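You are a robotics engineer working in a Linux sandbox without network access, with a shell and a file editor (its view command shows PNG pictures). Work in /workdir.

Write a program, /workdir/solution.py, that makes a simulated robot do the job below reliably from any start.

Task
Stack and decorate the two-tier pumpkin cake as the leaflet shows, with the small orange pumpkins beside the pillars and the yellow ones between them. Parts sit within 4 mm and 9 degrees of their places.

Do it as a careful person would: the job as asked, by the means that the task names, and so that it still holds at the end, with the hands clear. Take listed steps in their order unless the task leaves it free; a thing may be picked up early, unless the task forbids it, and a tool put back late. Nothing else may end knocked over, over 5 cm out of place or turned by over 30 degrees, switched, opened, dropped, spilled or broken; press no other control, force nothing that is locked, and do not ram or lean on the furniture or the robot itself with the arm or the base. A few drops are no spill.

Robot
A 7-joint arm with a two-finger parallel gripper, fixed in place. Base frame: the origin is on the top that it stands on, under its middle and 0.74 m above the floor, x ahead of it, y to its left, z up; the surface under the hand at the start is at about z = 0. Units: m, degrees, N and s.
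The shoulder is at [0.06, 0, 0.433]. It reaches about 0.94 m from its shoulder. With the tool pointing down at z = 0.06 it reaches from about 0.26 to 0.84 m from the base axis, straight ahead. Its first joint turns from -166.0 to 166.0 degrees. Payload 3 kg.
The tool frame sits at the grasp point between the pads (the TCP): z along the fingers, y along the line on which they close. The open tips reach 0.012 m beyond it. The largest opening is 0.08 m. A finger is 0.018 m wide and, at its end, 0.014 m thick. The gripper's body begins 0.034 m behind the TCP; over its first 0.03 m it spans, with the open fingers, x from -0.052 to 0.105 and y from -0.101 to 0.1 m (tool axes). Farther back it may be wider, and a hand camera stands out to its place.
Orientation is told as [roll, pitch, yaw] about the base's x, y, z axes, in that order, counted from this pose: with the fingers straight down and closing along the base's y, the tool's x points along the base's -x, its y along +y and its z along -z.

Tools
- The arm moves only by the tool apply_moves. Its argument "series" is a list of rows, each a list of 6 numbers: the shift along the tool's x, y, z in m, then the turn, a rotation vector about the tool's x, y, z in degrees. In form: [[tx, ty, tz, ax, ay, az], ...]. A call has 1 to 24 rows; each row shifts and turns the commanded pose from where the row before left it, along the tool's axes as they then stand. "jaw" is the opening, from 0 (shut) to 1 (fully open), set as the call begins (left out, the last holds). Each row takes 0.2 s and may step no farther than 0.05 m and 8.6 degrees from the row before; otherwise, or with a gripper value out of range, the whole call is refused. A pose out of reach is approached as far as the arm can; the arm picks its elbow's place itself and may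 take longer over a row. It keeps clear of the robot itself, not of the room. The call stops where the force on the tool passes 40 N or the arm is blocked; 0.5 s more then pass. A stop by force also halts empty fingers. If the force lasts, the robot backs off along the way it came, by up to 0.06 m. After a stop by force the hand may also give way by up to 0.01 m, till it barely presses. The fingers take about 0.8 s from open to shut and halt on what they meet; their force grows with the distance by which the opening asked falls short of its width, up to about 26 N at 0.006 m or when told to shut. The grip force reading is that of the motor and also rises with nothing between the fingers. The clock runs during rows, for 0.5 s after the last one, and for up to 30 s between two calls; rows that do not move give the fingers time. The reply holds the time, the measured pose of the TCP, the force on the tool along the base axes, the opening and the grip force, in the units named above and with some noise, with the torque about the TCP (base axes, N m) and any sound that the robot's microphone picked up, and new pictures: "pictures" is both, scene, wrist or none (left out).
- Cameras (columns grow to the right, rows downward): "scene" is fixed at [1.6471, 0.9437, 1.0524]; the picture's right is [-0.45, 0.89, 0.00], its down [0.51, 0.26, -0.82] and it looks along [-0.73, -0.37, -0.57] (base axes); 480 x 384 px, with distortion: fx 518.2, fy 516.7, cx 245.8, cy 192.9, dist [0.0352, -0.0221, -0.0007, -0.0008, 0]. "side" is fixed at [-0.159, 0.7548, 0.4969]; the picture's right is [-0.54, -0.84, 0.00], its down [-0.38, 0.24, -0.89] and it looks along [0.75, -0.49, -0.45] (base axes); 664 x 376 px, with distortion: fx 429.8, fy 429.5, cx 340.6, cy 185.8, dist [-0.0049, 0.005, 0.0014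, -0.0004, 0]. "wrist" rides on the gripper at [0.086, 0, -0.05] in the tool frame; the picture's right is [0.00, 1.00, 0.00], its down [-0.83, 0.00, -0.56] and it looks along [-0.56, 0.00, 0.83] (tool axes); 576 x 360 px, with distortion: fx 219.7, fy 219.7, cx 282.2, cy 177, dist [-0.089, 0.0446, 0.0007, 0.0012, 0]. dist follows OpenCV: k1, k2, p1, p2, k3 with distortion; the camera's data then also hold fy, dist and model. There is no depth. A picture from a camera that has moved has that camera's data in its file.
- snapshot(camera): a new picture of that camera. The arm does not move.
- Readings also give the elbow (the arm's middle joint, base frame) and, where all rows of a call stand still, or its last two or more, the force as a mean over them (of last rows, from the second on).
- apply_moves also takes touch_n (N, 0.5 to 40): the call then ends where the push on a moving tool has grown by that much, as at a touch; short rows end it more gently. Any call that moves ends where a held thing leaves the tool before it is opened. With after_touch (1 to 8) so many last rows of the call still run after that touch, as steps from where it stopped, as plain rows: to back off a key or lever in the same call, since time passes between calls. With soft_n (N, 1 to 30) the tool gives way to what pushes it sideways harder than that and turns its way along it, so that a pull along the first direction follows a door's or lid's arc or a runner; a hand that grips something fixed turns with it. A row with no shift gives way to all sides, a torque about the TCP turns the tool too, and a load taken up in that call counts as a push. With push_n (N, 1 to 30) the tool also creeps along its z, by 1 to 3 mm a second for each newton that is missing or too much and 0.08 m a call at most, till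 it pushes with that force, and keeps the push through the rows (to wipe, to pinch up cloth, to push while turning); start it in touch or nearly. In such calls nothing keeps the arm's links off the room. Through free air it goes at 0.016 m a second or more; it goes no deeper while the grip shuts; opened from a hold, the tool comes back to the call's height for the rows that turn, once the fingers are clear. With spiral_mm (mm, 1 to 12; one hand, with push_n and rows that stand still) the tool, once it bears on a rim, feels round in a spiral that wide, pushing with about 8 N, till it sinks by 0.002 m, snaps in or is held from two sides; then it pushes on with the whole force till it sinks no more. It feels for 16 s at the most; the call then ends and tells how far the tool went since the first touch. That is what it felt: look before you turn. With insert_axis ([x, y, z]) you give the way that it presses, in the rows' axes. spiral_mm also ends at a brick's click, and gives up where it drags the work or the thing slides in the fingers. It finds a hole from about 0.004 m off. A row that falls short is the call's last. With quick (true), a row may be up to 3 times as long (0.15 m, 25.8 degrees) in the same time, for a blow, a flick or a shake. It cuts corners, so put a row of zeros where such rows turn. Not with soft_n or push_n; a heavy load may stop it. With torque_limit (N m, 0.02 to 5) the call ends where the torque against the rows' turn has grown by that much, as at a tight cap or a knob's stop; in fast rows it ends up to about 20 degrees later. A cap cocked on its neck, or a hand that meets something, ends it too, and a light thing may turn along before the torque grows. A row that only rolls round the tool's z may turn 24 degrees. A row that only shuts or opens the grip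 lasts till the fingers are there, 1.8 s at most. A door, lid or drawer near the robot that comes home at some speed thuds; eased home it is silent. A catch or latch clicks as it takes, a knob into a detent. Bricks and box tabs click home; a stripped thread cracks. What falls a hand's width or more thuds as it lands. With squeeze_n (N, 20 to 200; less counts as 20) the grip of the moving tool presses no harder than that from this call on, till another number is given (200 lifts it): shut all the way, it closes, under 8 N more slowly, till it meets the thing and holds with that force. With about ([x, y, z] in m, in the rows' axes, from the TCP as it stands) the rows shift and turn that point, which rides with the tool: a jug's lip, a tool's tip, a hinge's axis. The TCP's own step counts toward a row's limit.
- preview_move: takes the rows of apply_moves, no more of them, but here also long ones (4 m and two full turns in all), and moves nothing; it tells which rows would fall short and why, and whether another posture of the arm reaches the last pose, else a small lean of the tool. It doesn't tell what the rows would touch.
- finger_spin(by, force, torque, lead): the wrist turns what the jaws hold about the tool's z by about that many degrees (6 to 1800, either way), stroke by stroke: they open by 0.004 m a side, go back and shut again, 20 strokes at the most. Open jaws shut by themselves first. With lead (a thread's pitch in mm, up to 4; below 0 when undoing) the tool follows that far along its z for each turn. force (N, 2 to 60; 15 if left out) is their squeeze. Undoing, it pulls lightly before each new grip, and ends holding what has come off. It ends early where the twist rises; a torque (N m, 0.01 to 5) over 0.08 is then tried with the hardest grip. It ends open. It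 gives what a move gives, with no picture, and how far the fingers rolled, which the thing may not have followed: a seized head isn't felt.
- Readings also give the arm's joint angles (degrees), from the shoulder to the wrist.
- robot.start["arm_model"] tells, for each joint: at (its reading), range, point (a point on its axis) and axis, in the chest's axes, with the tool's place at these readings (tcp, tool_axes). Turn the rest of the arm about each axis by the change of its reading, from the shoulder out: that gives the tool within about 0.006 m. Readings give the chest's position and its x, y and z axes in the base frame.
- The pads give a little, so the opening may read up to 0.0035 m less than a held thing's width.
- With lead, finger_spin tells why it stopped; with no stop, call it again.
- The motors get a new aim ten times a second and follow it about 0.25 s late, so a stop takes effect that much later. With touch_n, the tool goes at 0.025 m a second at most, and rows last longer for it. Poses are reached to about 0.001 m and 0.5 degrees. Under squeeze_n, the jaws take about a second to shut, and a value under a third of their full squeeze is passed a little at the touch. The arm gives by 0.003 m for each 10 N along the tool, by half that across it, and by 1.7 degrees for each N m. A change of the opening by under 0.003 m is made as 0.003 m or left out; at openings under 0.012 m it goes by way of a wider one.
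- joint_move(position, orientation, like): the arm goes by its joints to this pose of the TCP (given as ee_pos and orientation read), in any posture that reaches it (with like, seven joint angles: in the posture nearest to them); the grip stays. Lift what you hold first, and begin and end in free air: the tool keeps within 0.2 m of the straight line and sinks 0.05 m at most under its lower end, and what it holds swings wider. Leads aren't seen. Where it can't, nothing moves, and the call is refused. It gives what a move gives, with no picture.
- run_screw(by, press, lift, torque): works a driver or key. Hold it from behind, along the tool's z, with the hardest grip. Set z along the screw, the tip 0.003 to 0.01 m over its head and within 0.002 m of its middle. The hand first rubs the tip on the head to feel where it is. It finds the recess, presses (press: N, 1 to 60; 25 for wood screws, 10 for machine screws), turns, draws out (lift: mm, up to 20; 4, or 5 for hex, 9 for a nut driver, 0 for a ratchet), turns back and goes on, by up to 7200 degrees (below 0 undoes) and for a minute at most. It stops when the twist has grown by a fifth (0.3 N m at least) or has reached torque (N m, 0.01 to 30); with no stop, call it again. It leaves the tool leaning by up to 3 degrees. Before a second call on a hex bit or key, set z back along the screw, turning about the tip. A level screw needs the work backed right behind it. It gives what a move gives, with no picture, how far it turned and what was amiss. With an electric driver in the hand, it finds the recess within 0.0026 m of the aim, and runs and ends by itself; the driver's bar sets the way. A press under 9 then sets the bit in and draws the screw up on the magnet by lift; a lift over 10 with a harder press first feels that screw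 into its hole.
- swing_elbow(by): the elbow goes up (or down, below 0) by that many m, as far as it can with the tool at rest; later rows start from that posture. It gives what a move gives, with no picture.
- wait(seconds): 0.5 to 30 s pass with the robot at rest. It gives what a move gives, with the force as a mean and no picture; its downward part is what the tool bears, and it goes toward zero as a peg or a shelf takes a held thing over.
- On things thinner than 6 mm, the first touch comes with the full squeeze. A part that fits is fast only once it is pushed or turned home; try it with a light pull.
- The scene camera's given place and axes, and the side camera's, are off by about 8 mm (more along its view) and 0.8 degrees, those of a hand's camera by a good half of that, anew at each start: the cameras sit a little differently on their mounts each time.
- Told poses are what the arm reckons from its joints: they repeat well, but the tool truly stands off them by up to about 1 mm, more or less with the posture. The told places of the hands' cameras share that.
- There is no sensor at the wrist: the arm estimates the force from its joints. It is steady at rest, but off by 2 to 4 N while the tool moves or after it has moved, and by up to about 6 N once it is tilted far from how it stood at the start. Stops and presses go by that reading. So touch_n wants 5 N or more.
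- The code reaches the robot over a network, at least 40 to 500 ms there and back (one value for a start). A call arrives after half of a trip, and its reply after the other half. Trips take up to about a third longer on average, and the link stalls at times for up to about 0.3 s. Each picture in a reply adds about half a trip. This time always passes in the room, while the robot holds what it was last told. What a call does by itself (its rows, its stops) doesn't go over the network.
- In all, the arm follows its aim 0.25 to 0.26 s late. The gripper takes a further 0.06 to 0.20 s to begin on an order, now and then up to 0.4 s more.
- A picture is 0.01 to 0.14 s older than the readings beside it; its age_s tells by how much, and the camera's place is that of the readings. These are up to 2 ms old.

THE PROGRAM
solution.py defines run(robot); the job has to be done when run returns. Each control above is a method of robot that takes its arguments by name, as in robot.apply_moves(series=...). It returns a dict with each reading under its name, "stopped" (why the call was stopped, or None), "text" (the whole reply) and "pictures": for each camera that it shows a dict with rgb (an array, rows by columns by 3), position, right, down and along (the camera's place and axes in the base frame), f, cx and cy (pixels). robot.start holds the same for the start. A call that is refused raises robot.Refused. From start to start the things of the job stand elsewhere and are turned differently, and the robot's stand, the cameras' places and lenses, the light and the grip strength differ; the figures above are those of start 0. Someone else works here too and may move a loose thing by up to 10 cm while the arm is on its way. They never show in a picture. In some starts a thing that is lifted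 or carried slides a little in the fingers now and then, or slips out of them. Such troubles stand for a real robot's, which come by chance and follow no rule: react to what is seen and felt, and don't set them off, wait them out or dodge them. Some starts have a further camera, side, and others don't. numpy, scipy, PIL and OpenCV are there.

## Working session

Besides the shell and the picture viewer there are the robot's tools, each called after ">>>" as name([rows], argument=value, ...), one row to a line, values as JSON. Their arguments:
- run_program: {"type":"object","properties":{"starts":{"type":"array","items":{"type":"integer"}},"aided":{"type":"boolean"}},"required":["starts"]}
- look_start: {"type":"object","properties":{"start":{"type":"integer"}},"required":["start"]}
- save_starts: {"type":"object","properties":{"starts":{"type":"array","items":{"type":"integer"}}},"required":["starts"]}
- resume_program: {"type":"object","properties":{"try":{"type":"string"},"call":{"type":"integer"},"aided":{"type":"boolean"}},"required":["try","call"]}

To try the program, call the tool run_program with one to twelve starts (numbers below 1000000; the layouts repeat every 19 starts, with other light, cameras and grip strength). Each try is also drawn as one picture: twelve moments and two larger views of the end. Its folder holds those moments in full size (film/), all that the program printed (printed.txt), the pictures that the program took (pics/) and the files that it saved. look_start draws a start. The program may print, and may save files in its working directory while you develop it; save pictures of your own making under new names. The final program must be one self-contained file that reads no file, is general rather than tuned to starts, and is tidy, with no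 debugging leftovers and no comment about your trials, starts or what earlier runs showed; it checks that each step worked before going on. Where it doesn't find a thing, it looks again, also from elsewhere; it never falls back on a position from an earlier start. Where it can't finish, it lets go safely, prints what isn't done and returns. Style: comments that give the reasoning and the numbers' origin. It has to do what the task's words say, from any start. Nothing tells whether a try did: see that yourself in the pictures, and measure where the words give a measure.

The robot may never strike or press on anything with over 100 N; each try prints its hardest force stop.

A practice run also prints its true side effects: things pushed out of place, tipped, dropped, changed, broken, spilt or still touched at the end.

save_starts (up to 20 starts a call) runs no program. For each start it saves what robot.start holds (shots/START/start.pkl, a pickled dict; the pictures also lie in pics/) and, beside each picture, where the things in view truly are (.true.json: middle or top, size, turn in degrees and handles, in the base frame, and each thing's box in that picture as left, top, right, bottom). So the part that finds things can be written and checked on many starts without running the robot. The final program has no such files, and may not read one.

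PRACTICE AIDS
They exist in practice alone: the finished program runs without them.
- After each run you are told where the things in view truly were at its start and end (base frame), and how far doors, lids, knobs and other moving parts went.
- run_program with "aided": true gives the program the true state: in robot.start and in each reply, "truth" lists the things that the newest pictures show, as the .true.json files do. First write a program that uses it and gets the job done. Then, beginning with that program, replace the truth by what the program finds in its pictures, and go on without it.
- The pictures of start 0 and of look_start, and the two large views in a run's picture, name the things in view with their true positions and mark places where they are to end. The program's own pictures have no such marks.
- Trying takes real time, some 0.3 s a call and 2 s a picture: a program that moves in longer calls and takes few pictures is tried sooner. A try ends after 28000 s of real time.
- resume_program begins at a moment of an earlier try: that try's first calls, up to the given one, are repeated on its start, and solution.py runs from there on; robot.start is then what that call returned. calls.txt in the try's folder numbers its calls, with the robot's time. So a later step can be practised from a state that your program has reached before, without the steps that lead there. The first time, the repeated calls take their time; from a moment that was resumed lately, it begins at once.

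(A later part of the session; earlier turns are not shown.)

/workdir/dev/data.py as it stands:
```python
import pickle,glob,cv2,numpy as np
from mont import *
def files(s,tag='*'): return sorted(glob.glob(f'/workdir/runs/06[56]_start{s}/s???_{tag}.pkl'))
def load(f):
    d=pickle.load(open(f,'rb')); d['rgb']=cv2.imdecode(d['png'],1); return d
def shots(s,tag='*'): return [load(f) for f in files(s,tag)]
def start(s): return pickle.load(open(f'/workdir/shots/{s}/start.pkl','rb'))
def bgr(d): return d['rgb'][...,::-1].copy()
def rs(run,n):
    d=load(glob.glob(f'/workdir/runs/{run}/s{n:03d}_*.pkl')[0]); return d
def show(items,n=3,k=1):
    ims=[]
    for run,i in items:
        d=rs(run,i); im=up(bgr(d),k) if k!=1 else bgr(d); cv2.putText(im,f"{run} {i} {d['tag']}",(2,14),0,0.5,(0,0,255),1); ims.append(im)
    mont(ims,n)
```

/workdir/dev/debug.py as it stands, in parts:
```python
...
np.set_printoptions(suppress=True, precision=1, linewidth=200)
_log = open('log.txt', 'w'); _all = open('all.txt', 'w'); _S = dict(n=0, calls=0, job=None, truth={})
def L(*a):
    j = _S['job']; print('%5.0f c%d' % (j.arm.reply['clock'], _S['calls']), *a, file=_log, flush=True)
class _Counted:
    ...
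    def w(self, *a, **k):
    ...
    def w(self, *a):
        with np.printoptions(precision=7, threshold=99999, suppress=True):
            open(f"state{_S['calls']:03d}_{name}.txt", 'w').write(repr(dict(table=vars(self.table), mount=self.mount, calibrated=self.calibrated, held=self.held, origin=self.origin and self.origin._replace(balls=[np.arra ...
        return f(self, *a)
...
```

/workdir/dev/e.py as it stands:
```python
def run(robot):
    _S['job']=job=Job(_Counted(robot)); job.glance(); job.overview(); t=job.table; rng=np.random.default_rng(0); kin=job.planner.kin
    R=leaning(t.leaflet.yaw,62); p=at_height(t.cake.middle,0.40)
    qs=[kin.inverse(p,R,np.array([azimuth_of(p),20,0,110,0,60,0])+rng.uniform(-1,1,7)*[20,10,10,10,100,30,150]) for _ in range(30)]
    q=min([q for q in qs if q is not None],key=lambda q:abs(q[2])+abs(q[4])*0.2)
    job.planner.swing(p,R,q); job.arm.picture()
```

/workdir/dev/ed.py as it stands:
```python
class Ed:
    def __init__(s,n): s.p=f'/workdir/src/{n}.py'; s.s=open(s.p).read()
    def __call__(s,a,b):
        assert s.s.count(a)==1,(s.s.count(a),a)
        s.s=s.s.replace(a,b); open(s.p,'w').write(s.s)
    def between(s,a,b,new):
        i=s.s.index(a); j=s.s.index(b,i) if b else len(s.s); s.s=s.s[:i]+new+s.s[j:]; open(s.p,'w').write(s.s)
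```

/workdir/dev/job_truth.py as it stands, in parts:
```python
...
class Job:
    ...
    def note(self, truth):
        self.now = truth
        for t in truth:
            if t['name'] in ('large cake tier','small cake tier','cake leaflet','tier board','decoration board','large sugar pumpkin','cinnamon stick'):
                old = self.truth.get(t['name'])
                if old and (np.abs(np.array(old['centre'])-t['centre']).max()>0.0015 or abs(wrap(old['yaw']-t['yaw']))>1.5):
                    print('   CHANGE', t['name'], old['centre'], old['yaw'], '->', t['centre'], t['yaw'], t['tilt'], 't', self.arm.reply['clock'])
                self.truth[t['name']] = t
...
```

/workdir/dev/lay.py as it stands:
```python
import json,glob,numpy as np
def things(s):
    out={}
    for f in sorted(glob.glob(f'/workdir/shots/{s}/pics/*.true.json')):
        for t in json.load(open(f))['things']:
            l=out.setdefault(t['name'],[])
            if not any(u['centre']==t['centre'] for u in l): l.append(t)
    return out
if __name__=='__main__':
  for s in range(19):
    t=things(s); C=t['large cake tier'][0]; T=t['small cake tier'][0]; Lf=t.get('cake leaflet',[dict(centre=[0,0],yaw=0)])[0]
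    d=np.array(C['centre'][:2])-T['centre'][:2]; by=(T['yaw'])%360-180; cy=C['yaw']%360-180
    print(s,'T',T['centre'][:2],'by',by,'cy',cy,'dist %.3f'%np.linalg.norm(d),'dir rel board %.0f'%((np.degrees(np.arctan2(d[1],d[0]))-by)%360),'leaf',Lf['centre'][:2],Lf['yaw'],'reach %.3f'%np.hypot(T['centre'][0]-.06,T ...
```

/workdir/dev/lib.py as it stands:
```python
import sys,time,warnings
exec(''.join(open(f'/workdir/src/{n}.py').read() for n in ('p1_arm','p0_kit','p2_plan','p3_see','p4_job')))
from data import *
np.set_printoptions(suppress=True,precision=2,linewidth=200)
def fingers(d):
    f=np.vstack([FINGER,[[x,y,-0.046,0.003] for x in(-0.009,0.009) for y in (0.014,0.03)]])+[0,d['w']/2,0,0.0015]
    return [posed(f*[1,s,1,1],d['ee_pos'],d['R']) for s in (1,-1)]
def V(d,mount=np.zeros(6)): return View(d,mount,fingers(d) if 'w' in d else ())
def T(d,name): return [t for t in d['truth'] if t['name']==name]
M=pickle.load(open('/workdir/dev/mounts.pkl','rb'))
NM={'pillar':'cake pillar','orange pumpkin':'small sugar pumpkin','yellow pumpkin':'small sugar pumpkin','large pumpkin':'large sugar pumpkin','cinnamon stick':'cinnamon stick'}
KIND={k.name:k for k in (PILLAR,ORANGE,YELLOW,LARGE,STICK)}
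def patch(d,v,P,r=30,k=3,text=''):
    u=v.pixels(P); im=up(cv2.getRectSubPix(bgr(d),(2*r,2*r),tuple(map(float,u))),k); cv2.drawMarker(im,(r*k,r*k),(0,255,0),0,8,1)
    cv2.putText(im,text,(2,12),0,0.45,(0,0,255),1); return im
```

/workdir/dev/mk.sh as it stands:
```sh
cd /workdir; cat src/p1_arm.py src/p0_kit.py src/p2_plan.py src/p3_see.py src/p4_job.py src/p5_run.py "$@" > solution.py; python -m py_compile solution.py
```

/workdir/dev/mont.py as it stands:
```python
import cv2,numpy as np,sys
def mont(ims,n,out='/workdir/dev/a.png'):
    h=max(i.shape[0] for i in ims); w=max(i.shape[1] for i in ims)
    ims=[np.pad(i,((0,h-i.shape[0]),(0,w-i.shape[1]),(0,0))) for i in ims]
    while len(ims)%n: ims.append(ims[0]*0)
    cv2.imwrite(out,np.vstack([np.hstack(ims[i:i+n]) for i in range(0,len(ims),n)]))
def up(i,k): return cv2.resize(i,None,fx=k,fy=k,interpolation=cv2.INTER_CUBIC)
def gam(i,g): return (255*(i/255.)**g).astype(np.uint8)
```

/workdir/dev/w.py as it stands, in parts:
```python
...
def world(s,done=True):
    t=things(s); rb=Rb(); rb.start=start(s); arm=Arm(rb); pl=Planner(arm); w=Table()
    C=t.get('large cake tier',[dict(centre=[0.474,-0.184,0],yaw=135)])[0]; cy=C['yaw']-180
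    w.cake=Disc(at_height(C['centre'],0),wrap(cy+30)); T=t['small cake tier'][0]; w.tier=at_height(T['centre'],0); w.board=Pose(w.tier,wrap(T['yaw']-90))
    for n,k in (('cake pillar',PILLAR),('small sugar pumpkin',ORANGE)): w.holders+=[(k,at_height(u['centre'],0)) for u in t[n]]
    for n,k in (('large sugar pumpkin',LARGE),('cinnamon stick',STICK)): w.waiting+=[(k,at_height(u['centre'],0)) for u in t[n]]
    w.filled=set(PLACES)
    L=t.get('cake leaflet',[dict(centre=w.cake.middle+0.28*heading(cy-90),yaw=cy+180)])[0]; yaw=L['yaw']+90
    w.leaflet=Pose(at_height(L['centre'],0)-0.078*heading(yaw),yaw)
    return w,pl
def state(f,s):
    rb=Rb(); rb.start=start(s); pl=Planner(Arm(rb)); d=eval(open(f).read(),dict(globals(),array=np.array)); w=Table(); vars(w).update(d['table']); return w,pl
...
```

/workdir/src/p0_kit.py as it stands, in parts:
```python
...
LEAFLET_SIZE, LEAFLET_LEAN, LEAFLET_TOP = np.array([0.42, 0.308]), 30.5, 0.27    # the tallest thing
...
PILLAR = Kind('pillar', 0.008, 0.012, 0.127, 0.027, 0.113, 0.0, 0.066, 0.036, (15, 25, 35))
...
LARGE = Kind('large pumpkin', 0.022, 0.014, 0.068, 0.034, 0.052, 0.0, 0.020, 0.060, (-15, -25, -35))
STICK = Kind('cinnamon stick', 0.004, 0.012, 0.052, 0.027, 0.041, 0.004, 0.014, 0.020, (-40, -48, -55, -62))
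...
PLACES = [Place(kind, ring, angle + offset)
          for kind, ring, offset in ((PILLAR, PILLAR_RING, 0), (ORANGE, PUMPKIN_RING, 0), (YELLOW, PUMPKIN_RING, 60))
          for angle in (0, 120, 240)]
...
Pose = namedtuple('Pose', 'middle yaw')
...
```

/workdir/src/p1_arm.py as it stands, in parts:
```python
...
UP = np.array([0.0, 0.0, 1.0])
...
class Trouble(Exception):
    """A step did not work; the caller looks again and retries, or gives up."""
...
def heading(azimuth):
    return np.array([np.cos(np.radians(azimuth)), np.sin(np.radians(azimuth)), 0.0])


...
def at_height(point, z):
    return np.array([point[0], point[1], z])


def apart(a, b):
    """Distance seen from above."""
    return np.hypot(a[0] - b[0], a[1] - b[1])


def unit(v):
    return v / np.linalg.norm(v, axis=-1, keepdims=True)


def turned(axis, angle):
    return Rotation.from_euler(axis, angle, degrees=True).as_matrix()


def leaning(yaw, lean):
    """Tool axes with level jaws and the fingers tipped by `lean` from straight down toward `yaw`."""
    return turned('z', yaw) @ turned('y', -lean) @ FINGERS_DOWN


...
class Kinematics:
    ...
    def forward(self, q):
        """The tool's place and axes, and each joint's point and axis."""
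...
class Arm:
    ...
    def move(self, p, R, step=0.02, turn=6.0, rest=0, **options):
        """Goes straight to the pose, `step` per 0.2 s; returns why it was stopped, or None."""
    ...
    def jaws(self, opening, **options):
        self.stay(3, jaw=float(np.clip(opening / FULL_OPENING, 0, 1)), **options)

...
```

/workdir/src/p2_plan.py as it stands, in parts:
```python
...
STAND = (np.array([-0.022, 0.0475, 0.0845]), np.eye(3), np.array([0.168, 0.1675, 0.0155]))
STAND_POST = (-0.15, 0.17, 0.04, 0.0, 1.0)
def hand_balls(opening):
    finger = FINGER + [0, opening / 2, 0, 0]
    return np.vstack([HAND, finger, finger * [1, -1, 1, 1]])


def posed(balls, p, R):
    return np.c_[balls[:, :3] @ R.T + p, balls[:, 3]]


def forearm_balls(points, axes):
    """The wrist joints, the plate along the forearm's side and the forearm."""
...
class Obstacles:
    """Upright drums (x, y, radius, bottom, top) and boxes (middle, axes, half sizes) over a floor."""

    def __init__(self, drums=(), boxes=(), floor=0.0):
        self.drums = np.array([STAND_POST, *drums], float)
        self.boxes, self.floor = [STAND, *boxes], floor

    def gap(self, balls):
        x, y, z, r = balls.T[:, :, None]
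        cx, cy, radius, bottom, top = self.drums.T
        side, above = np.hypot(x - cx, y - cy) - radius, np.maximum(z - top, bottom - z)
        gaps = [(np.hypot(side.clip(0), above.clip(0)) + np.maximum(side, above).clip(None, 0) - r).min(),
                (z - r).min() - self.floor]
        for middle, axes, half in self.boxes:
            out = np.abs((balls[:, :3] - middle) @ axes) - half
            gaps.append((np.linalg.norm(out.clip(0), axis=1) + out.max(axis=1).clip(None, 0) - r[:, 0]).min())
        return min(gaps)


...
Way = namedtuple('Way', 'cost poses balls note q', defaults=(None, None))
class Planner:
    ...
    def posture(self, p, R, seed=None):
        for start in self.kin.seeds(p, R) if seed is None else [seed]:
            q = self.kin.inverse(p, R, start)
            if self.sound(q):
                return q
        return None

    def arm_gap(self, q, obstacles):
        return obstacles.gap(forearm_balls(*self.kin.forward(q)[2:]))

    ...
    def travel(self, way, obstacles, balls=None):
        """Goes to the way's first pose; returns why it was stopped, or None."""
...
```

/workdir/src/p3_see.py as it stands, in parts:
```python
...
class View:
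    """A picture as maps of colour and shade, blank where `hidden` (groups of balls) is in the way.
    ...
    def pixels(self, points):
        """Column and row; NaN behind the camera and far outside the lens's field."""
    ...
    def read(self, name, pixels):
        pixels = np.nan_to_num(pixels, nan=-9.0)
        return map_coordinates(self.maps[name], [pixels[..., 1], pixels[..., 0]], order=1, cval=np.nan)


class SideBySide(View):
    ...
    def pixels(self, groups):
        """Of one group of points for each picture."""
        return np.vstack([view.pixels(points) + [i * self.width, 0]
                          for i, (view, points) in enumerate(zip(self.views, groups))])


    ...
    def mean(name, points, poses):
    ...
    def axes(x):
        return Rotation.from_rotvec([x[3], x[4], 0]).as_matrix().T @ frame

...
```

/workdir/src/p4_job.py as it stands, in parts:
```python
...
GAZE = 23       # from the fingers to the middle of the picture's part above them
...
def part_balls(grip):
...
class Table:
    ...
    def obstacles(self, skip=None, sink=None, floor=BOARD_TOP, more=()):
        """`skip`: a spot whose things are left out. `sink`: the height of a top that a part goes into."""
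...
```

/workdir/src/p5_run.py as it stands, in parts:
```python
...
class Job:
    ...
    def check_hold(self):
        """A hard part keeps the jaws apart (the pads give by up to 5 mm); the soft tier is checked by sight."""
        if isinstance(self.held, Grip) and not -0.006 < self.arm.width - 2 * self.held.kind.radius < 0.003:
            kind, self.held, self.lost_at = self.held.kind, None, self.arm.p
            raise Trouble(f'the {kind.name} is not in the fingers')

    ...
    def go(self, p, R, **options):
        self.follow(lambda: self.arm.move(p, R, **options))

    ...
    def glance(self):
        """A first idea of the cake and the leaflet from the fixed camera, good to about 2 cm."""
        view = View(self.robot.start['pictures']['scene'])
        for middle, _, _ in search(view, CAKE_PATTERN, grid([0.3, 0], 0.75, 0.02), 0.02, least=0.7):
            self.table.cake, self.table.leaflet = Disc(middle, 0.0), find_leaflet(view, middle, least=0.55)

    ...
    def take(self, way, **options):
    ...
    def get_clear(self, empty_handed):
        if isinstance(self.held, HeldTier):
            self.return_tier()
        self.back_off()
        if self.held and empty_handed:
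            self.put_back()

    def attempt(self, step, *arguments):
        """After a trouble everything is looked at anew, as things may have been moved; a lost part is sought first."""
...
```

>>> run_program(starts=[0,12,1], aided=true)

```text
start 0: the program ran to its end; ended at 10 s after 4 calls; force stops 0; side effects: none; picture: runs/180_start0/film.png
truly, at the start (base frame, m): cake pillar middle [0.684, 0.355, 0.07], turned -177.0 degrees; cake pillar middle [0.749, 0.358, 0.07], turned -177.0 degrees; cake pillar middle [0.814, 0.362, 0.07], turned -177.0 degrees; small sugar pumpkin middle [0.262, 0.37, 0.036], turned -178.0 degrees; small sugar pumpkin middle [0.198, 0.368, 0.036], turned -178.0 degrees; small sugar pumpkin middle [0.2, 0.303, 0.036], turned -178.0 degrees; small sugar pumpkin middle [0.265, 0.305, 0.036], turned -178.0 degrees; small sugar pumpkin middle [0.133, 0.365, 0.036], turned -178.0 degrees; small sugar pumpkin middle [0.135, 0.3, 0.036], turned -178.0 degrees; small cake tier middle [0.757, 0.209, 0.073], turned -177.0 degrees; large sugar pumpkin middle [0.244, 0.21, 0.041], turned -178.0 degrees; cinnamon stick middle [0.159, 0.206, 0.032], turned -178.0 degrees; cake leaflet middle [0.465, -0.025, 0.133], turned 180.0 degrees; large cake tier middle [0.465, 0.255, 0.039], turned -180.0 degrees
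truly, at the end (base frame, m): cake pillar middle [0.684, 0.355, 0.07], turned -177.0 degrees; cake pillar middle [0.749, 0.358, 0.07], turned -177.0 degrees; cake pillar middle [0.814, 0.362, 0.07], turned -177.0 degrees; small sugar pumpkin middle [0.262, 0.37, 0.036], turned -178.0 degrees; small sugar pumpkin middle [0.198, 0.368, 0.036], turned -178.0 degrees; small sugar pumpkin middle [0.2, 0.303, 0.036], turned -178.0 degrees; small sugar pumpkin middle [0.265, 0.305, 0.036], turned -178.0 degrees; small sugar pumpkin middle [0.133, 0.365, 0.036], turned -178.0 degrees; small sugar pumpkin middle [0.135, 0.3, 0.036], turned -178.0 degrees; small cake tier middle [0.757, 0.209, 0.073], turned -177.0 degrees; large sugar pumpkin middle [0.244, 0.21, 0.041], turned -178.0 degrees; cinnamon stick middle [0.159, 0.206, 0.032], turned -178.0 degrees; large cake tier middle [0.465, 0.255, 0.039], turned -180.0 degrees; cake leaflet middle [0.465, -0.025, 0.133], turned 180.0 degrees

start 12: the program ran to its end; ended at 12 s after 4 calls; force stops 0; side effects: none; picture: runs/180_start12/film.png
truly, at the start (base frame, m): cake pillar middle [0.702, 0.316, 0.07], turned 179.0 degrees; cake pillar middle [0.767, 0.315, 0.07], turned 179.0 degrees; cake pillar middle [0.832, 0.315, 0.07], turned 179.0 degrees; small sugar pumpkin middle [0.264, 0.366, 0.036], turned -178.0 degrees; small sugar pumpkin middle [0.199, 0.364, 0.036], turned -178.0 degrees; small sugar pumpkin middle [0.202, 0.299, 0.036], turned -178.0 degrees; small sugar pumpkin middle [0.267, 0.302, 0.036], turned -178.0 degrees; small sugar pumpkin middle [0.134, 0.362, 0.036], turned -178.0 degrees; small sugar pumpkin middle [0.137, 0.297, 0.036], turned -178.0 degrees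; small cake tier middle [0.766, 0.165, 0.073], turned 179.0 degrees; large sugar pumpkin middle [0.245, 0.206, 0.041], turned -178.0 degrees; cinnamon stick middle [0.16, 0.203, 0.032], turned -178.0 degrees; cake leaflet middle [0.483, -0.079, 0.133], turned 178.0 degrees; large cake tier middle [0.465, 0.205, 0.039], turned -180.0 degrees
truly, at the end (base frame, m): cake pillar middle [0.702, 0.316, 0.07], turned 179.0 degrees; cake pillar middle [0.767, 0.315, 0.07], turned 179.0 degrees; cake pillar middle [0.832, 0.315, 0.07], turned 179.0 degrees; small sugar pumpkin middle [0.264, 0.366, 0.036], turned -178.0 degrees; small sugar pumpkin middle [0.199, 0.364, 0.036], turned -178.0 degrees; small sugar pumpkin middle [0.202, 0.299, 0.036], turned -178.0 degrees; small sugar pumpkin middle [0.267, 0.302, 0.036], turned -178.0 degrees; small sugar pumpkin middle [0.134, 0.362, 0.036], turned -178.0 degrees; small sugar pumpkin middle [0.137, 0.297, 0.036], turned -178.0 degrees; small cake tier middle [0.766, 0.165, 0.073], turned 179.0 degrees; large sugar pumpkin middle [0.245, 0.206, 0.041], turned -178.0 degrees; cinnamon stick middle [0.16, 0.203, 0.032], turned -178.0 degrees; large cake tier middle [0.465, 0.205, 0.039], turned -180.0 degrees; cake leaflet middle [0.483, -0.079, 0.133], turned 178.0 degrees

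start 1: the program ran to its end; ended at 9 s after 4 calls; force stops 0; side effects: none; picture: runs/180_start1/film.png
truly, at the start (base frame, m): cake pillar middle [0.724, -0.263, 0.07], turned 140.0 degrees; cake pillar middle [0.773, -0.305, 0.07], turned 140.0 degrees; cake pillar middle [0.823, -0.348, 0.07], turned 140.0 degrees; small sugar pumpkin middle [0.424, 0.072, 0.036], turned 138.0 degrees; small sugar pumpkin middle [0.376, 0.116, 0.036], turned 138.0 degrees; small sugar pumpkin middle [0.332, 0.068, 0.036], turned 138.0 degrees; small sugar pumpkin middle [0.38, 0.024, 0.036], turned 138.0 degrees; small sugar pumpkin middle [0.328, 0.16, 0.036], turned 138.0 degrees; small sugar pumpkin middle [0.284, 0.112, 0.036], turned 138.0 degrees; small cake tier middle [0.676, -0.42, 0.073], turned 140.0 degrees; large sugar pumpkin middle [0.297, -0.029, 0.041], turned 138.0 degrees; cinnamon stick middle [0.235, 0.028, 0.032], turned 138.0 degrees; large cake tier middle [0.474, -0.184, 0.039], turned 135.0 degrees; cake leaflet middle [0.275, -0.379, 0.133], turned 134.0 degrees; decoration board middle [0.302, 0.035, 0.017], turned 138.0 degrees
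truly, at the end (base frame, m): cake pillar middle [0.724, -0.263, 0.07], turned 140.0 degrees; cake pillar middle [0.773, -0.305, 0.07], turned 140.0 degrees; cake pillar middle [0.823, -0.348, 0.07], turned 140.0 degrees; small sugar pumpkin middle [0.424, 0.072, 0.036], turned 138.0 degrees; small sugar pumpkin middle [0.376, 0.116, 0.036], turned 138.0 degrees; small sugar pumpkin middle [0.332, 0.068, 0.036], turned 138.0 degrees; small sugar pumpkin middle [0.38, 0.024, 0.036], turned 138.0 degrees; small sugar pumpkin middle [0.328, 0.16, 0.036], turned 138.0 degrees; small sugar pumpkin middle [0.284, 0.112, 0.036], turned 138.0 degrees; small cake tier middle [0.676, -0.42, 0.073], turned 140.0 degrees; large sugar pumpkin middle [0.297, -0.029, 0.041], turned 138.0 degrees; cinnamon stick middle [0.235, 0.028, 0.032], turned 138.0 degrees; large cake tier middle [0.474, -0.184, 0.039], turned 135.0 degrees; cake leaflet middle [0.275, -0.379, 0.133], turned 134.0 degrees
```

```bash
cd /workdir/dev; python -c "
from data import *
import glob
fs=sorted(glob.glob('../runs/180_*/s*_run.pkl')); print(fs)
mont([bgr(load(f)) for f in fs],3)"
```

```text
['../runs/180_start0/s001_run.pkl', '../runs/180_start1/s001_run.pkl', '../runs/180_start12/s001_run.pkl']
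```

View /workdir/dev/a.png

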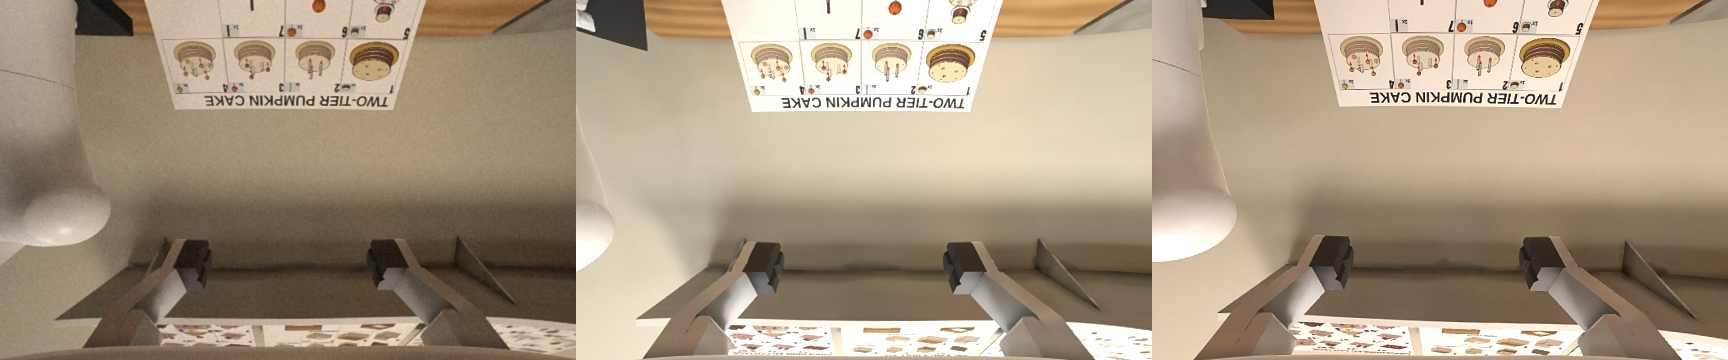

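```bash
cd /workdir/dev; cat > t17.py <<'E'
from w import *
for s,(tb,jn,fr) in ((0,((440,32),(290,268),(290,321))),(1,((470,38),(290,268),(290,321))),(12,((480,34),(290,266),(290,322)))):
    d=load(f'../runs/180_start{s}/s001_run.pkl'); v=View(d); w,pl=world(s); n=heading(T(d,'large cake tier')[0]['yaw']+90) if T(d,'large cake tier') else heading(round(w.leaflet.yaw/45)*45)
    def ray(u):
        x=cv2.undistortPoints(np.array([[u]],float),np.array([[v.focal[0],0,v.centre[0]],[0,v.focal[1],v.centre[1]],[0,0,1]]),v.distortion)[0,0]; return v.axes@np.r_[x,1]
    r=ray(tb); e=v.origin-r*v.origin[2]/r[2]; D=(e-w.cake.middle)@n
    for gap in (0,0.03,0.06):
        r=ray(jn); j=v.origin+r*((D+gap)-(v.origin-w.cake.middle)@n)/(r@n); r=ray(fr); f=v.origin+r*(j[2]-v.origin[2])/r[2]
        print(s,'wall from cake %.2f'%(D+gap),'z %.2f'%j[2],'front from cake %.2f'%((f-w.cake.middle)@n),'foot from cake %.2f'%((w.leaflet.middle-w.cake.middle)@n),f)
E
python t17.py
```

```text
0 wall from cake 0.56 z 0.70 front from cake 0.34 foot from cake 0.20 [ 0.48 -0.08  0.7 ]
0 wall from cake 0.59 z 0.72 front from cake 0.36 foot from cake 0.20 [ 0.48 -0.1   0.72]
0 wall from cake 0.62 z 0.74 front from cake 0.38 foot from cake 0.20 [ 0.48 -0.12  0.74]
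1 wall from cake 0.59 z 0.72 front from cake 0.35 foot from cake 0.20 [ 0.23 -0.44  0.72]
1 wall from cake 0.62 z 0.74 front from cake 0.37 foot from cake 0.20 [ 0.22 -0.46  0.74]
1 wall from cake 0.65 z 0.75 front from cake 0.39 foot from cake 0.20 [ 0.21 -0.47  0.75]
12 wall from cake 0.60 z 0.71 front from cake 0.35 foot from cake 0.21 [ 0.47 -0.15  0.71]
12 wall from cake 0.63 z 0.73 front from cake 0.37 foot from cake 0.21 [ 0.47 -0.17  0.73]
12 wall from cake 0.66 z 0.74 front from cake 0.39 foot from cake 0.21 [ 0.47 -0.19  0.74]
```

```bash
cd /workdir/dev; cat > e1.py <<'E'
from ed import Ed
e=Ed('p2_plan')
e('''    """The wrist joints, the plate along the forearm's side and the forearm."""''','''    """The wrist joints, the plate along the forearm's side, the forearm and the elbow."""''')
e('''                    + [[*(wrist + 0.045 * unit(points[6] - wrist)), 0.055]])''','''                    + [[*(wrist + 0.045 * unit(points[6] - wrist)), 0.055]]
                    + [[*(elbow + out * axes[3]), 0.065] for out in (-0.05, 0.05)])''')
e('''    wrist, along, side = points[4], axes[4], axes[5]
''','''    wrist, along, side = points[4], axes[4], axes[5]
    elbow = points[3] + (wrist - points[3]) @ axes[3] * axes[3]
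''')
e=Ed('p0_kit')
e('''
# A part that stands upright''','''# Behind the leaflet's lower edge: the front and the underside of a wall shelf, and the wall.
SHELF, WALL = (0.14, 0.68), (0.33, 0.0)

# A part that stands upright''')
e=Ed('p4_job')
e('''        axes, half = turned('z', self.leaflet.yaw) @ turned('y', LEAFLET_LEAN), np.array([0.03, *LEAFLET_SIZE / 2])
        return Obstacles(drums, [(self.leaflet.middle + axes @ (half * [1, 0, 1]), axes, half)], floor)''',
'''        foot, level = self.leaflet.middle, turned('z', self.leaflet.yaw)
        axes, half = level @ turned('y', LEAFLET_LEAN), np.array([0.03, *LEAFLET_SIZE / 2])
        room = [(foot + level @ [behind + 1, 0, z + 1], level, np.ones(3)) for behind, z in (SHELF, WALL)]
        return Obstacles(drums, [(foot + axes @ (half * [1, 0, 1]), axes, half), *room], floor)''')
E
python e1.py; cat > t18.py <<'E'
from w import *
w,pl=state('../runs/177_start0/state148_survey.txt'.replace('148_survey','025_add_part'),0) if 0 else world(0)
w.leaflet=Pose(np.array([0.463,0.0766,0]),-90)
q=np.array([1.1, 6.3, -0.6, 114.4, -23.2, 61.6, -78.3]); p,R,pts,ax=pl.kin.forward(q); print(pts,forearm_balls(pts,ax)[-2:]); print(pl.arm_gap(q,w.obstacles()))
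for s in range(19):
    w,pl=world(s); w.leaflet=w.leaflet._replace(middle=w.leaflet.middle-0.023*heading(w.leaflet.yaw)); print(s,'%.3f'%pl.arm_gap(pl.arm.q,w.obstacles()),end=' ')
E
python t18.py; cat t7.py
```

```text
[[ 0.06 -0.    0.43]
 [ 0.06 -0.    0.43]
 [ 0.09  0.    0.75]
 [ 0.18  0.    0.74]
 [ 0.55  0.    0.61]
 [ 0.55  0.    0.61]
 [ 0.63 -0.02  0.51]] [[ 0.18 -0.05  0.74  0.07]
 [ 0.18  0.05  0.74  0.07]]
-0.05031223385064304
0 -0.040 1 0.035 2 -0.075 3 0.047 4 0.051 5 0.094 6 -0.044 7 -0.001 8 0.030 9 0.102 10 0.032 11 -0.054 12 -0.013 13 0.033 14 0.048 15 -0.001 16 -0.043 17 0.026 18 -0.034 from w import *
import time
for s in range(19):
    w,pl=world(s); out=[]
    t0=time.time()
    w.filled=set(); w.waiting+=w.holders; w.holders=[]
    for place in PLACES+TOPPINGS:
        kind=ORANGE if place.kind is YELLOW else place.kind
        if place.kind is LARGE: w.tier=None; w.stacked.append((TIER_RADIUS,TIER_TOP))
        opts=[(pl.best(pick_ways(kind,spot),w.obstacles(skip=spot)),spot) for k,spot in w.waiting if k is kind]
        ok=[o for o in opts if o[0]]
        if not ok: out.append('NOPICK'); continue
        way,spot=min(ok,key=lambda o:o[0].cost)
        w.waiting=[e for e in w.waiting if e[1] is not spot]; w.holders.append((kind,spot))
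        hole=w.hole(place)
        sw=pl.best(set_ways(way.note,hole,w.top(hole)),w.obstacles(sink=hole[2]))
        if sw is None: out.append('%d/%d NOSET'%(len(ok),len(opts)))
        else:
            lean=np.degrees(np.arctan2(-way.note.axis[0],-way.note.axis[2]))
            out.append('%d/%d l%.0f d%.0f'%(len(ok),len(opts),lean,1e3*(sw.poses[1][0][2]-0.008-sw.poses[2][0][2])))
        w.filled.add(place)
        if not place.ring: w.stacked.append((kind.radius,seated_top(kind,hole[2])))
    print(s,' | '.join(out),'%.0fs'%(time.time()-t0),flush=True)
```

```bash
cd /workdir/dev; cat > t17.py <<'E'
from w import *
for s,us in ((0,((55,320),(140,268))),(1,((95,316),(160,262))),(12,((68,314),(150,262)))):
    d=load(f'../runs/180_start{s}/s001_run.pkl'); v=View(d); w,pl=world(s)
    for u in us:
        x=cv2.undistortPoints(np.array([[u]],float),np.array([[v.focal[0],0,v.centre[0]],[0,v.focal[1],v.centre[1]],[0,0,1]]),v.distortion)[0,0]; r=v.axes@np.r_[x,1]
        f=v.origin+r*(0.71-v.origin[2])/r[2]; print(s,f,(f-w.cake.middle)@turned('z',w.leaflet.yaw))
for s in range(19):
    w,pl=world(s); p,R,pts,ax=pl.kin.forward(pl.arm.q); b=forearm_balls(pts,ax); loc=(b[:,:3]-w.cake.middle)@turned('z',round(w.leaflet.yaw/45)*45); hi=loc[:,2]+b[:,3]>0.70; i=np.argmax(np.where(hi,loc[:,0]+b[:,3],-9)); print(s,np.round(pl.arm.q[:3]),loc[i],'%.3f'%(loc[i,0]+b[i,3]))
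E
python t17.py
```

```text
0 [-0.03 -0.09  0.71] [ 0.35 -0.5   0.71]
0 [ 0.01 -0.3   0.71] [ 0.56 -0.45  0.71]
1 [-0.08 -0.13  0.71] [ 0.36 -0.42  0.71]
1 [-0.24 -0.31  0.71] [ 0.6  -0.41  0.71]
12 [-0.05 -0.15  0.71] [ 0.37 -0.5   0.71]
12 [-0.01 -0.38  0.71] [ 0.61 -0.46  0.71]
0 [-39.  -4.  36.] [ 0.29 -0.34  0.76] 0.359
1 [-32. -13.  -1.] [ 0.21 -0.4   0.76] 0.275
2 [ -7. -17.   7.] [ 0.29 -0.42  0.76] 0.359
3 [34.  7.  0.] [ 0.23 -0.28  0.74] 0.293
4 [56.  2.  0.] [ 0.2  -0.31  0.75] 0.268
5 [64.  9.  0.] [ 0.16 -0.3   0.73] 0.225
6 [ -7. -29.   1.] [ 0.29 -0.49  0.75] 0.357
7 [ 12. -14.   2.] [ 0.3  -0.39  0.76] 0.364
8 [44.  2.  0.] [ 0.22 -0.3   0.75] 0.289
9 [ 28. -11.   4.] [ 0.15 -0.37  0.76] 0.217
10 [49.  1.  0.] [ 0.22 -0.31  0.75] 0.287
11 [ 29. -15.   2.] [ 0.3  -0.38  0.76] 0.362
12 [ -0. -19.  -0.] [ 0.25 -0.43  0.76] 0.320
13 [43.  3.  0.] [ 0.22 -0.3   0.74] 0.289
14 [69. -2.  2.] [ 0.21 -0.33  0.75] 0.271
15 [ 13. -10.   2.] [ 0.24 -0.37  0.76] 0.310
16 [ 44. -14.   2.] [ 0.29 -0.37  0.76] 0.350
17 [ -0. -13.  -2.] [ 0.26 -0.4   0.76] 0.324
18 [-44.  -8.  38.] [ 0.28 -0.36  0.76] 0.349
```

```bash
cd /workdir/dev; cat > e1.py <<'E'
from ed import Ed
e=Ed('p0_kit')
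e('SHELF, WALL = (0.14, 0.68), (0.33, 0.0)','SHELF, WALL = (0.17, 0.68), (0.33, 0.0)')
e=Ed('p2_plan')
e('''    """Upright drums (x, y, radius, bottom, top) and boxes (middle, axes, half sizes) over a floor."""

    def __init__(self, drums=(), boxes=(), floor=0.0):
        self.drums = np.array([STAND_POST, *drums], float)
        self.boxes, self.floor = [STAND, *boxes], floor
''','''    """Upright drums (x, y, radius, bottom, top) and boxes (middle, axes, half sizes) over a floor.

    The boxes of the `room` only rule out postures: the arm may start right beside them.
    """

    def __init__(self, drums=(), boxes=(), floor=0.0, room=()):
        self.drums = np.array([STAND_POST, *drums], float)
        self.boxes, self.floor, self.room = [STAND, *boxes], floor, list(room)
''')
e('''    def gap(self, balls):''','''    def gap(self, balls, with_room=False):''')
e('''        for middle, axes, half in self.boxes:''','''        for middle, axes, half in self.boxes + self.room * with_room:''')
e('''        return obstacles.gap(forearm_balls(*self.kin.forward(q)[2:]))''','''        return obstacles.gap(forearm_balls(*self.kin.forward(q)[2:]), with_room=True)''')
e=Ed('p4_job')
e('axes, half), *room], floor)','axes, half)], floor, room)')
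e=Ed('w') if 0 else None
s=open('w.py').read().replace("-0.078*heading(yaw)","-0.101*heading(yaw)"); open('w.py','w').write(s)
E
python e1.py; (python t7.py > t7.out 2>&1 &) ; cd ..; cat > dev/drop.py <<'E'
_pick = Job.pick; _S['dropped'] = 0; _S['want'] = False
def _dpick(job, kind):
    _pick(job, kind)
    if not _S['want']: return
    _S['want'] = False; arm = job.arm; a = arm.p; b = job.table.cake.middle; rng = _S['rng']
    share = rng.uniform(0.1, 0.6) if rng.random() < 0.8 else rng.uniform(0.6, 0.8)
    p = at_height(a + share * (b - a), max(a[2], 0.13 + 0.09 * (kind is PILLAR) + 0.08 * (kind in (LARGE, STICK))) + rng.uniform(0, 0.02))
    if p[1] > 0.33: p[1] = 0.33
    R = turned('z', rng.uniform(-20, 20)) @ arm.R @ turned('y', 12 * (kind is PILLAR))
    q = job.planner.posture(p, R, arm.q)
    if q is not None: job.travel(Way(0, [(p, R)], None, q=q))
    arm.jaws(kind.opening); arm.jaws(0.0); L('DROP', kind.name, arm.p * 1e3); job.check_hold()
Job.pick = _dpick
def run(robot):
    _S['job'] = job = Job(_Counted(robot)); _S['rng'] = np.random.default_rng(int(robot.start['ee_pos'][0] * 1e4) + SEED)
    job.glance(); fails = 0
    for place in PLACES:
        _S['want'] = True
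        try: job.attempt(job.add_part, place); L('DONE', place.kind.name)
        except Trouble as e:
            L('GAVE UP', place.kind.name, e); print('GAVE UP', place.kind.name)
            try: job.get_clear(True)
            except Trouble: job.held = None; job.arm.jaws(0.06)
            job.lost_at = None; fails += 1
            if fails > 1: break
E
sed -i 's/print(.TROUBLE., name, str(e)\[:60\])/QUIET or print("TROUBLE", name, str(e)[:60])/; s/^_log = open/QUIET = False; _log = open/' dev/debug.py; echo "SEED=0; QUIET=True" > dev/e.py; sh dev/mk.sh dev/debug.py dev/drop.py dev/e.py
```

```text
(no output)
```

>>> run_program(starts=[0,1], aided=true)

```text
start 0: the program ran to its end; ended at 825 s after 366 calls; force stops 0; side effects: none; picture: runs/181_start0/film.png
truly, at the start (base frame, m): cake pillar middle [0.684, 0.355, 0.07], turned -177.0 degrees; cake pillar middle [0.749, 0.358, 0.07], turned -177.0 degrees; cake pillar middle [0.814, 0.362, 0.07], turned -177.0 degrees; small sugar pumpkin middle [0.262, 0.37, 0.036], turned -178.0 degrees; small sugar pumpkin middle [0.198, 0.368, 0.036], turned -178.0 degrees; small sugar pumpkin middle [0.2, 0.303, 0.036], turned -178.0 degrees; small sugar pumpkin middle [0.265, 0.305, 0.036], turned -178.0 degrees; small sugar pumpkin middle [0.133, 0.365, 0.036], turned -178.0 degrees; small sugar pumpkin middle [0.135, 0.3, 0.036], turned -178.0 degrees; small cake tier middle [0.757, 0.209, 0.073], turned -177.0 degrees; large sugar pumpkin middle [0.244, 0.21, 0.041], turned -178.0 degrees; cinnamon stick middle [0.159, 0.206, 0.032], turned -178.0 degrees; cake leaflet middle [0.465, -0.025, 0.133], turned 180.0 degrees; large cake tier middle [0.465, 0.255, 0.039],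 turned -180.0 degrees
truly, at the end (base frame, m): cake pillar middle [0.625, 0.306, 0.019], turned -57.0 degrees; cake pillar middle [0.504, 0.277, 0.07], turned -112.0 degrees; cake pillar middle [0.714, 0.346, 0.019], turned 145.0 degrees; small sugar pumpkin middle [0.262, 0.37, 0.036], turned -178.0 degrees; small sugar pumpkin middle [0.198, 0.368, 0.036], turned -178.0 degrees; small sugar pumpkin middle [0.2, 0.303, 0.036], turned -178.0 degrees; small sugar pumpkin middle [0.265, 0.305, 0.036], turned -178.0 degrees; small sugar pumpkin middle [0.133, 0.365, 0.036], turned -178.0 degrees; small sugar pumpkin middle [0.135, 0.3, 0.036], turned -178.0 degrees; small cake tier middle [0.757, 0.209, 0.073], turned -177.0 degrees; large sugar pumpkin middle [0.244, 0.21, 0.041], turned -178.0 degrees; cinnamon stick middle [0.159, 0.206, 0.032], turned -178.0 degrees; large cake tier middle [0.465, 0.255, 0.039], turned 180.0 degrees; tier board middle [0.755, 0.243, 0.026], turned -177.0 degrees; cake leaflet middle [0.465, -0.025, 0.133], turned 180.0 degrees; decoration board middle [0.202, 0.258, 0.017], turned -178.0 degrees
GAVE UP pillar
GAVE UP pillar

start 1: the program ran to its end; ended at 1350 s after 647 calls; force stops 0; side effects: none; picture: runs/181_start1/film.png
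truly, at the start (base frame, m): cake pillar middle [0.724, -0.263, 0.07], turned 140.0 degrees; cake pillar middle [0.773, -0.305, 0.07], turned 140.0 degrees; cake pillar middle [0.823, -0.348, 0.07], turned 140.0 degrees; small sugar pumpkin middle [0.424, 0.072, 0.036], turned 138.0 degrees; small sugar pumpkin middle [0.376, 0.116, 0.036], turned 138.0 degrees; small sugar pumpkin middle [0.332, 0.068, 0.036], turned 138.0 degrees; small sugar pumpkin middle [0.38, 0.024, 0.036], turned 138.0 degrees; small sugar pumpkin middle [0.328, 0.16, 0.036], turned 138.0 degrees; small sugar pumpkin middle [0.284, 0.112, 0.036], turned 138.0 degrees; small cake tier middle [0.676, -0.42, 0.073], turned 140.0 degrees; large sugar pumpkin middle [0.297, -0.029, 0.041], turned 138.0 degrees; cinnamon stick middle [0.235, 0.028, 0.032], turned 138.0 degrees; large cake tier middle [0.474, -0.184, 0.039], turned 135.0 degrees; cake leaflet middle [0.275, -0.379, 0.133], turned 134.0 degrees; decoration board middle [0.302, 0.035, 0.017], turned 138.0 degrees
truly, at the end (base frame, m): cake pillar middle [0.463, -0.14, 0.07], turned 27.0 degrees; cake pillar middle [0.442, -0.215, 0.07], turned -131.0 degrees; cake pillar middle [0.675, -0.327, 0.019], turned -126.0 degrees; small sugar pumpkin middle [0.453, -0.106, 0.08], turned -119.0 degrees; small sugar pumpkin middle [0.376, 0.116, 0.036], turned 138.0 degrees; small sugar pumpkin middle [0.417, -0.241, 0.08], turned 69.0 degrees; small sugar pumpkin middle [0.38, 0.024, 0.036], turned 138.0 degrees; small sugar pumpkin middle [0.375, 0.056, 0.025], turned 59.0 degrees; small sugar pumpkin middle [0.284, 0.112, 0.036], turned 138.0 degrees; small cake tier middle [0.676, -0.42, 0.073], turned 140.0 degrees; large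 sugar pumpkin middle [0.297, -0.029, 0.041], turned 138.0 degrees; cinnamon stick middle [0.235, 0.028, 0.032], turned 138.0 degrees; decoration board middle [0.302, 0.035, 0.017], turned 138.0 degrees; large cake tier middle [0.474, -0.184, 0.039], turned 135.0 degrees; cake leaflet middle [0.275, -0.379, 0.133], turned 134.0 degrees
GAVE UP pillar
GAVE UP orange pumpkin
```

```bash
cd /workdir; cat > dev/lg.sh <<'E'
cd /workdir/runs; for d in $1_*; do echo "== $d"; grep -v "back_off\|overview \|locate_cake \|look_at_boards \|calibrate \|glance \| pick \|add_part the .* not in the fingers" $d/log.txt | sed 's/array(//g; s/np.float64//g; s/  */ /g; s/stopped in //; s/the force on the tool changed by as much as was aske/TOUCH/' | cut -d' ' -f2- | cut -c1-140; done
E
sh dev/lg.sh 181 | head -150; cut -c1-150 dev/t7.out | grep -c . ; grep NO dev/t7.out
```

```text
== 181_start0
51 c25 DROP pillar [565.1 300.7 222. ]
66 c31 find_fallen pillar ([625.6, 311.3, 19.5]), 'err', [ 0.4, -0.3, -0.5]), 'tilt', 90, 90, 'share', (0.98))
89 c39 pick_up 0.0144 -115 [-91.7 0. -42.4]
89 c39 TROUBLE in come_over there is no free way to the hole pic 10
96 c43 STOP apply_moves row 11: the force on the tool changed by as much as was ask [2.1, -0.4, 3.0]
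104 c46 put_back 
119 c52 find_fallen pillar ([624.9, 309.4, 19.4]), 'err', [ 1.1, -0.4, -0.4]), 'tilt', 90, 90, 'share', (0.97))
143 c60 pick_up 0.0144 -115 [-91.5 0. -42.7]
143 c60 TROUBLE in come_over there is no free way to the hole pic 13
159 c69 TROUBLE in come_over there is no free way to the hole pic 17
164 c72 STOP apply_moves row 10: the force on the tool changed by as much as was ask [1.5, -0.7, 3.9]
168 c74 STOP apply_moves row 10: the force on the tool changed by as much as was ask [1.9, -1.2, 2.8]
177 c77 put_back 
191 c83 find_fallen pillar ([625.9, 307.9, 19.7]), 'err', [ 1.1, 0.1, -0.7]), 'tilt', 90, 90, 'share', (0.96))
213 c91 pick_up 0.0144 -115 [-91.6 -0. -42.6]
213 c91 TROUBLE in come_over there is no free way to the hole pic 20
230 c100 TROUBLE in come_over there is no free way to the hole pic 24
235 c103 STOP apply_moves row 10: the force on the tool changed by as much as was ask [0.6, -0.8, 2.8]
243 c106 put_back 
258 c112 find_fallen pillar ([624.1, 305.9, 19.6]), 'err', [ 0.9, 0.1, -0.6]), 'tilt', 90, 90, 'share', (0.99))
275 c117 STOP apply_moves row 9: TOUCH [0.7, -0.3, 2.8]
278 c117 TROUBLE in pick_up the arm was stopped (row 9: TOUCHd; the commanded pose now lies on the row's line, as far along as the tool got)
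278 c117 GAVE UP pillar the arm was stopped (row 9: TOUCHd; the commanded pose now lies on the row's line, as far along as the tool got)
301 c132 DROP pillar [673. 319.2 228.1]
316 c138 find_fallen pillar ([624.3, 306. , 19.7]), 'err', [ 0.7, -0. , -0.7]), 'tilt', 90, 90, 'share', (0.96))
331 c143 STOP apply_moves row 9: TOUCH [0.9, -0.1, 2.6]
334 c143 TROUBLE in pick_up the arm was stopped (row 9: TOUCHd; the commanded pose now lies on the row's line, as far along as the tool got)
398 c176 come_over ([ 0.3, -1. , -0.3]), 0) slid [-0.5 0.5 -0.3] [0. 0. 0.]
421 c192 set_in [ 0.4 -0.7] [0.012, 0.127] 0
421 c192 DONE pillar
485 c223 find_fallen pillar ([624.2, 306.1, 19.6]), 'err', [ 0.8, -0.1, -0.6]), 'tilt', 90, 90, 'share', (0.95))
504 c228 STOP apply_moves row 9: TOUCH [0.8, -0.6, 2.0]
507 c228 TROUBLE in pick_up the arm was stopped (row 9: TOUCHd; the commanded pose now lies on the row's line, as far along as the tool got)
619 c280 find_fallen pillar ([624.4, 305.9, 19.7]), 'err', [ 0.6, 0.1, -0.7]), 'tilt', 90, 90, 'share', (0.93))
636 c285 STOP apply_moves row 9: TOUCH [0.5, -2.4, 3.8]
638 c285 TROUBLE in pick_up the arm was stopped (row 9: TOUCHd; the commanded pose now lies on the row's line, as far along as the tool got)
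801 c360 find_fallen pillar ([624.2, 306.1, 19.7]), 'err', [ 0.8, -0.1, -0.7]), 'tilt', 90, 90, 'share', (0.95))
820 c365 STOP apply_moves row 9: TOUCH [2.0, 0.2, 1.0]
823 c365 TROUBLE in pick_up the arm was stopped (row 9: TOUCHd; the commanded pose now lies on the row's line, as far along as the tool got)
823 c365 GAVE UP pillar the arm was stopped (row 9: TOUCHd; the commanded pose now lies on the row's line, as far along as the tool got)
== 181_start1
45 c25 DROP pillar [ 606.2 -226.1 222.3]
60 c31 find_fallen pillar ([ 663.5, -173.5, 6.9]), 'err', [-0.5, 0.5, 0.1]), 'tilt', 90, 90, 'share', (0.91))
78 c38 pick_up 0.0143 -80 [-99.3 0. 27.2]
87 c41 come_over ([-0.5, 0.3, -0.2]), 1) slid [-0. 0. 0.] [-0. 0. 0.]
104 c55 set_in [0.2 0.5] [0.012, 0.127] 0
104 c55 DONE pillar
125 c70 DROP pillar [ 648.7 -266. 220.7]
159 c84 TROUBLE in find_fallen there is no free way to look from pic 20
225 c114 come_over ([-0.3, 0.5, -1. ]), 0) slid [ 1. -0.9 0.9] [0. 0. 0.]
244 c129 set_in [-0.4 0.4] [0.012, 0.127] 0
244 c129 DONE pillar
278 c145 TROUBLE in find_fallen there is no free way to look from pic 39
360 c181 TROUBLE in find_fallen there is no free way to look from pic 55
443 c217 TROUBLE in find_fallen there is no free way to look from pic 71
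524 c251 TROUBLE in find_fallen there is no free way to look from pic 87
607 c287 TROUBLE in find_fallen there is no free way to look from pic 103
687 c323 TROUBLE in find_fallen there is no free way to look from pic 119
758 c351 TROUBLE in find_fallen there is no free way to look from pic 133
758 c351 GAVE UP pillar there is no free way to look from
777 c362 DROP orange pumpkin [429.8 44.1 150.1]
788 c368 find_fallen orange pumpkin ([531.3, 25.2, 12.1]), 'err', [-0.3, 0.8, 0.9]), 'tilt', 90, 90, 'share', (0.95))
804 c375 pick_up 0.0238 -90 [-32. -0. 2.8]
811 c379 come_over ([-1.1, -0.3, 1.1]), 0) slid [ 2.3 -0.4 -1.6] [0. 0. 0.]
830 c395 set_in [-0.7 -0.3] [0.058, 0.102] 0
830 c395 DONE orange pumpkin
848 c407 DROP orange pumpkin [368.6 64.1 147.8]
859 c413 find_fallen orange pumpkin ([367.1, 44.1, 29.5]), 'err', [ 0.9, -1.1, -4.5]), 'tilt', 134, 90, 'share', (0.8))
859 c413 TROUBLE in pick_up there is no free way to the fallen orange pumpkin pic 143
972 c460 TROUBLE in find_fallen there is no free way to look from pic 164
1036 c492 come_over ([ 0.3, -0.5, 0.5]), 0) slid [ 1.4 1.5 -0.7] [0. 0. 0.]
1053 c506 set_in [-0.1 0. ] [0.058, 0.102] 0
1053 c506 DONE orange pumpkin
1350 c647 GAVE UP orange pumpkin the orange pumpkin is not where it was
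19
15 3/3 l15 d62 | 2/2 l15 d62 | 1/1 l15 d62 | 6/6 l-15 d16 | 5/5 l-15 d16 | 4/4 l-15 d16 | 3/3 l-15 d16 | 2/2 l-15 d16 | 1/1 l-22 d15 | 1/1 l-25 d16 | NOPICK 15s
```

```bash
cd /workdir/dev; cat > e1.py <<'E'
from ed import Ed
e=Ed('p4_job')
e('''        balls = posed(part_balls(grip), np.zeros(3), R)
''','''        balls = posed(np.vstack([part_balls(grip), hand_balls(kind.opening)]), np.zeros(3), R)
''')
e('''    """Poses that show the points above the fingers, looking at one of the `slants` from straight down."""
    for (rank, slant), yaw in itertools.product(enumerate(slants), range(0, 360, 15)):
        R = leaning(yaw, slant - GAZE)
        camera = points.mean(axis=0) - distance * leaning(yaw, slant)[:, 2]''','''    """Poses that show the points above the fingers, looking at one of the `slants` from straight down.

    Those from farther away are for where the hand has no room.
    """
    for (rank, slant), yaw, farther in itertools.product(enumerate(slants), range(0, 360, 15), (0, 0.3, 0.6)):
        R = leaning(yaw, slant - GAZE)
        camera = points.mean(axis=0) - distance * (1 + farther) * leaning(yaw, slant)[:, 2]''')
e('''+ again + astray, [''','''+ again + astray + 12 * farther, [''')
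e=Ed('p5_run')
e('''        self.sandwich, self.strength =''','''        self.doubted = []       # where a part seemed to wait, but didn't
        self.sandwich, self.strength =''')
e('''        if not found or found[0][0] is not kind or apart(found[0][1], spot) > 0.006:
            raise Trouble(f'the {kind.name} is not where it was')
        table.waiting = [entry for entry in table.waiting if entry[1] is not spot]
''','''        table.waiting = [entry for entry in table.waiting if entry[1] is not spot]
        if not found or found[0][0] is not kind or apart(found[0][1], spot) > 0.006:
            if any(apart(spot, other) < 0.01 for other in self.doubted):    # not moved, then; it may be lying down
                self.lost_at = spot
            self.doubted.append(spot)
            raise Trouble(f'the {kind.name} is not where it was')
''')
e('''    def take(self, way, **options):
        arm, kind = self.arm, way.note.kind
        self.go(*way.poses[1])
        self.go(*way.poses[2], **(options or {'step': 0.008}))
''','''    def take(self, way, fallen=False):
        """Beside a fallen part the fingers feel their way, and may meet the ground a little early."""
        arm, kind, (grasp, R) = self.arm, way.note.kind, way.poses[2]
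        self.go(*way.poses[1])
        if not fallen:
            self.go(grasp, R, step=0.008)
        elif arm.move(grasp, R, step=0.003, touch_n=10):
            if np.linalg.norm(grasp - arm.p) > 0.005:
                raise Trouble(f'the fingers did not get down beside the {kind.name}')
            way = way._replace(note=way.note._replace(tip=way.note.tip + R.T @ (grasp - arm.p)))
''')
e("self.take(way, step=0.003, touch_n=12)","self.take(way, fallen=True)")
e("table.obstacles()) or way\n","table.obstacles()) or self.origin\n")
E
python e1.py; cat > t12.py <<'E'
from lib import *
import sys
ims=[]
run=sys.argv[1]
for n in map(int,sys.argv[2:]):
        d=rs(run,n); v=V(d,d['mount']); c=[t for t in d['truth'] if t['name'] in NM.values() and t['tilt']>15]
        for t in c:
            u=v.pixels(np.array(t['centre']))
            if not (50<u[0]<526 and 0<u[1]<300): continue
            u=u.astype(int); im=np.pad(bgr(d),((100,100),(100,100),(0,0)))[u[1]+60:u[1]+140,u[0]+60:u[0]+140]
            im=up(im,4); cv2.putText(im,f"{n} {t['tilt']} {t['yaw']} {t['foot_top_z']}",(2,14),0,0.5,(0,0,255),1); ims.append(im)
mont(ims,4)
E
python t12.py 181_start1 142 143; ls ../runs/181_start1/s1[4-9]*findf*
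```

```text
../runs/181_start1/s142_findfallen.pkl
../runs/181_start1/s143_findfallen.pkl
```

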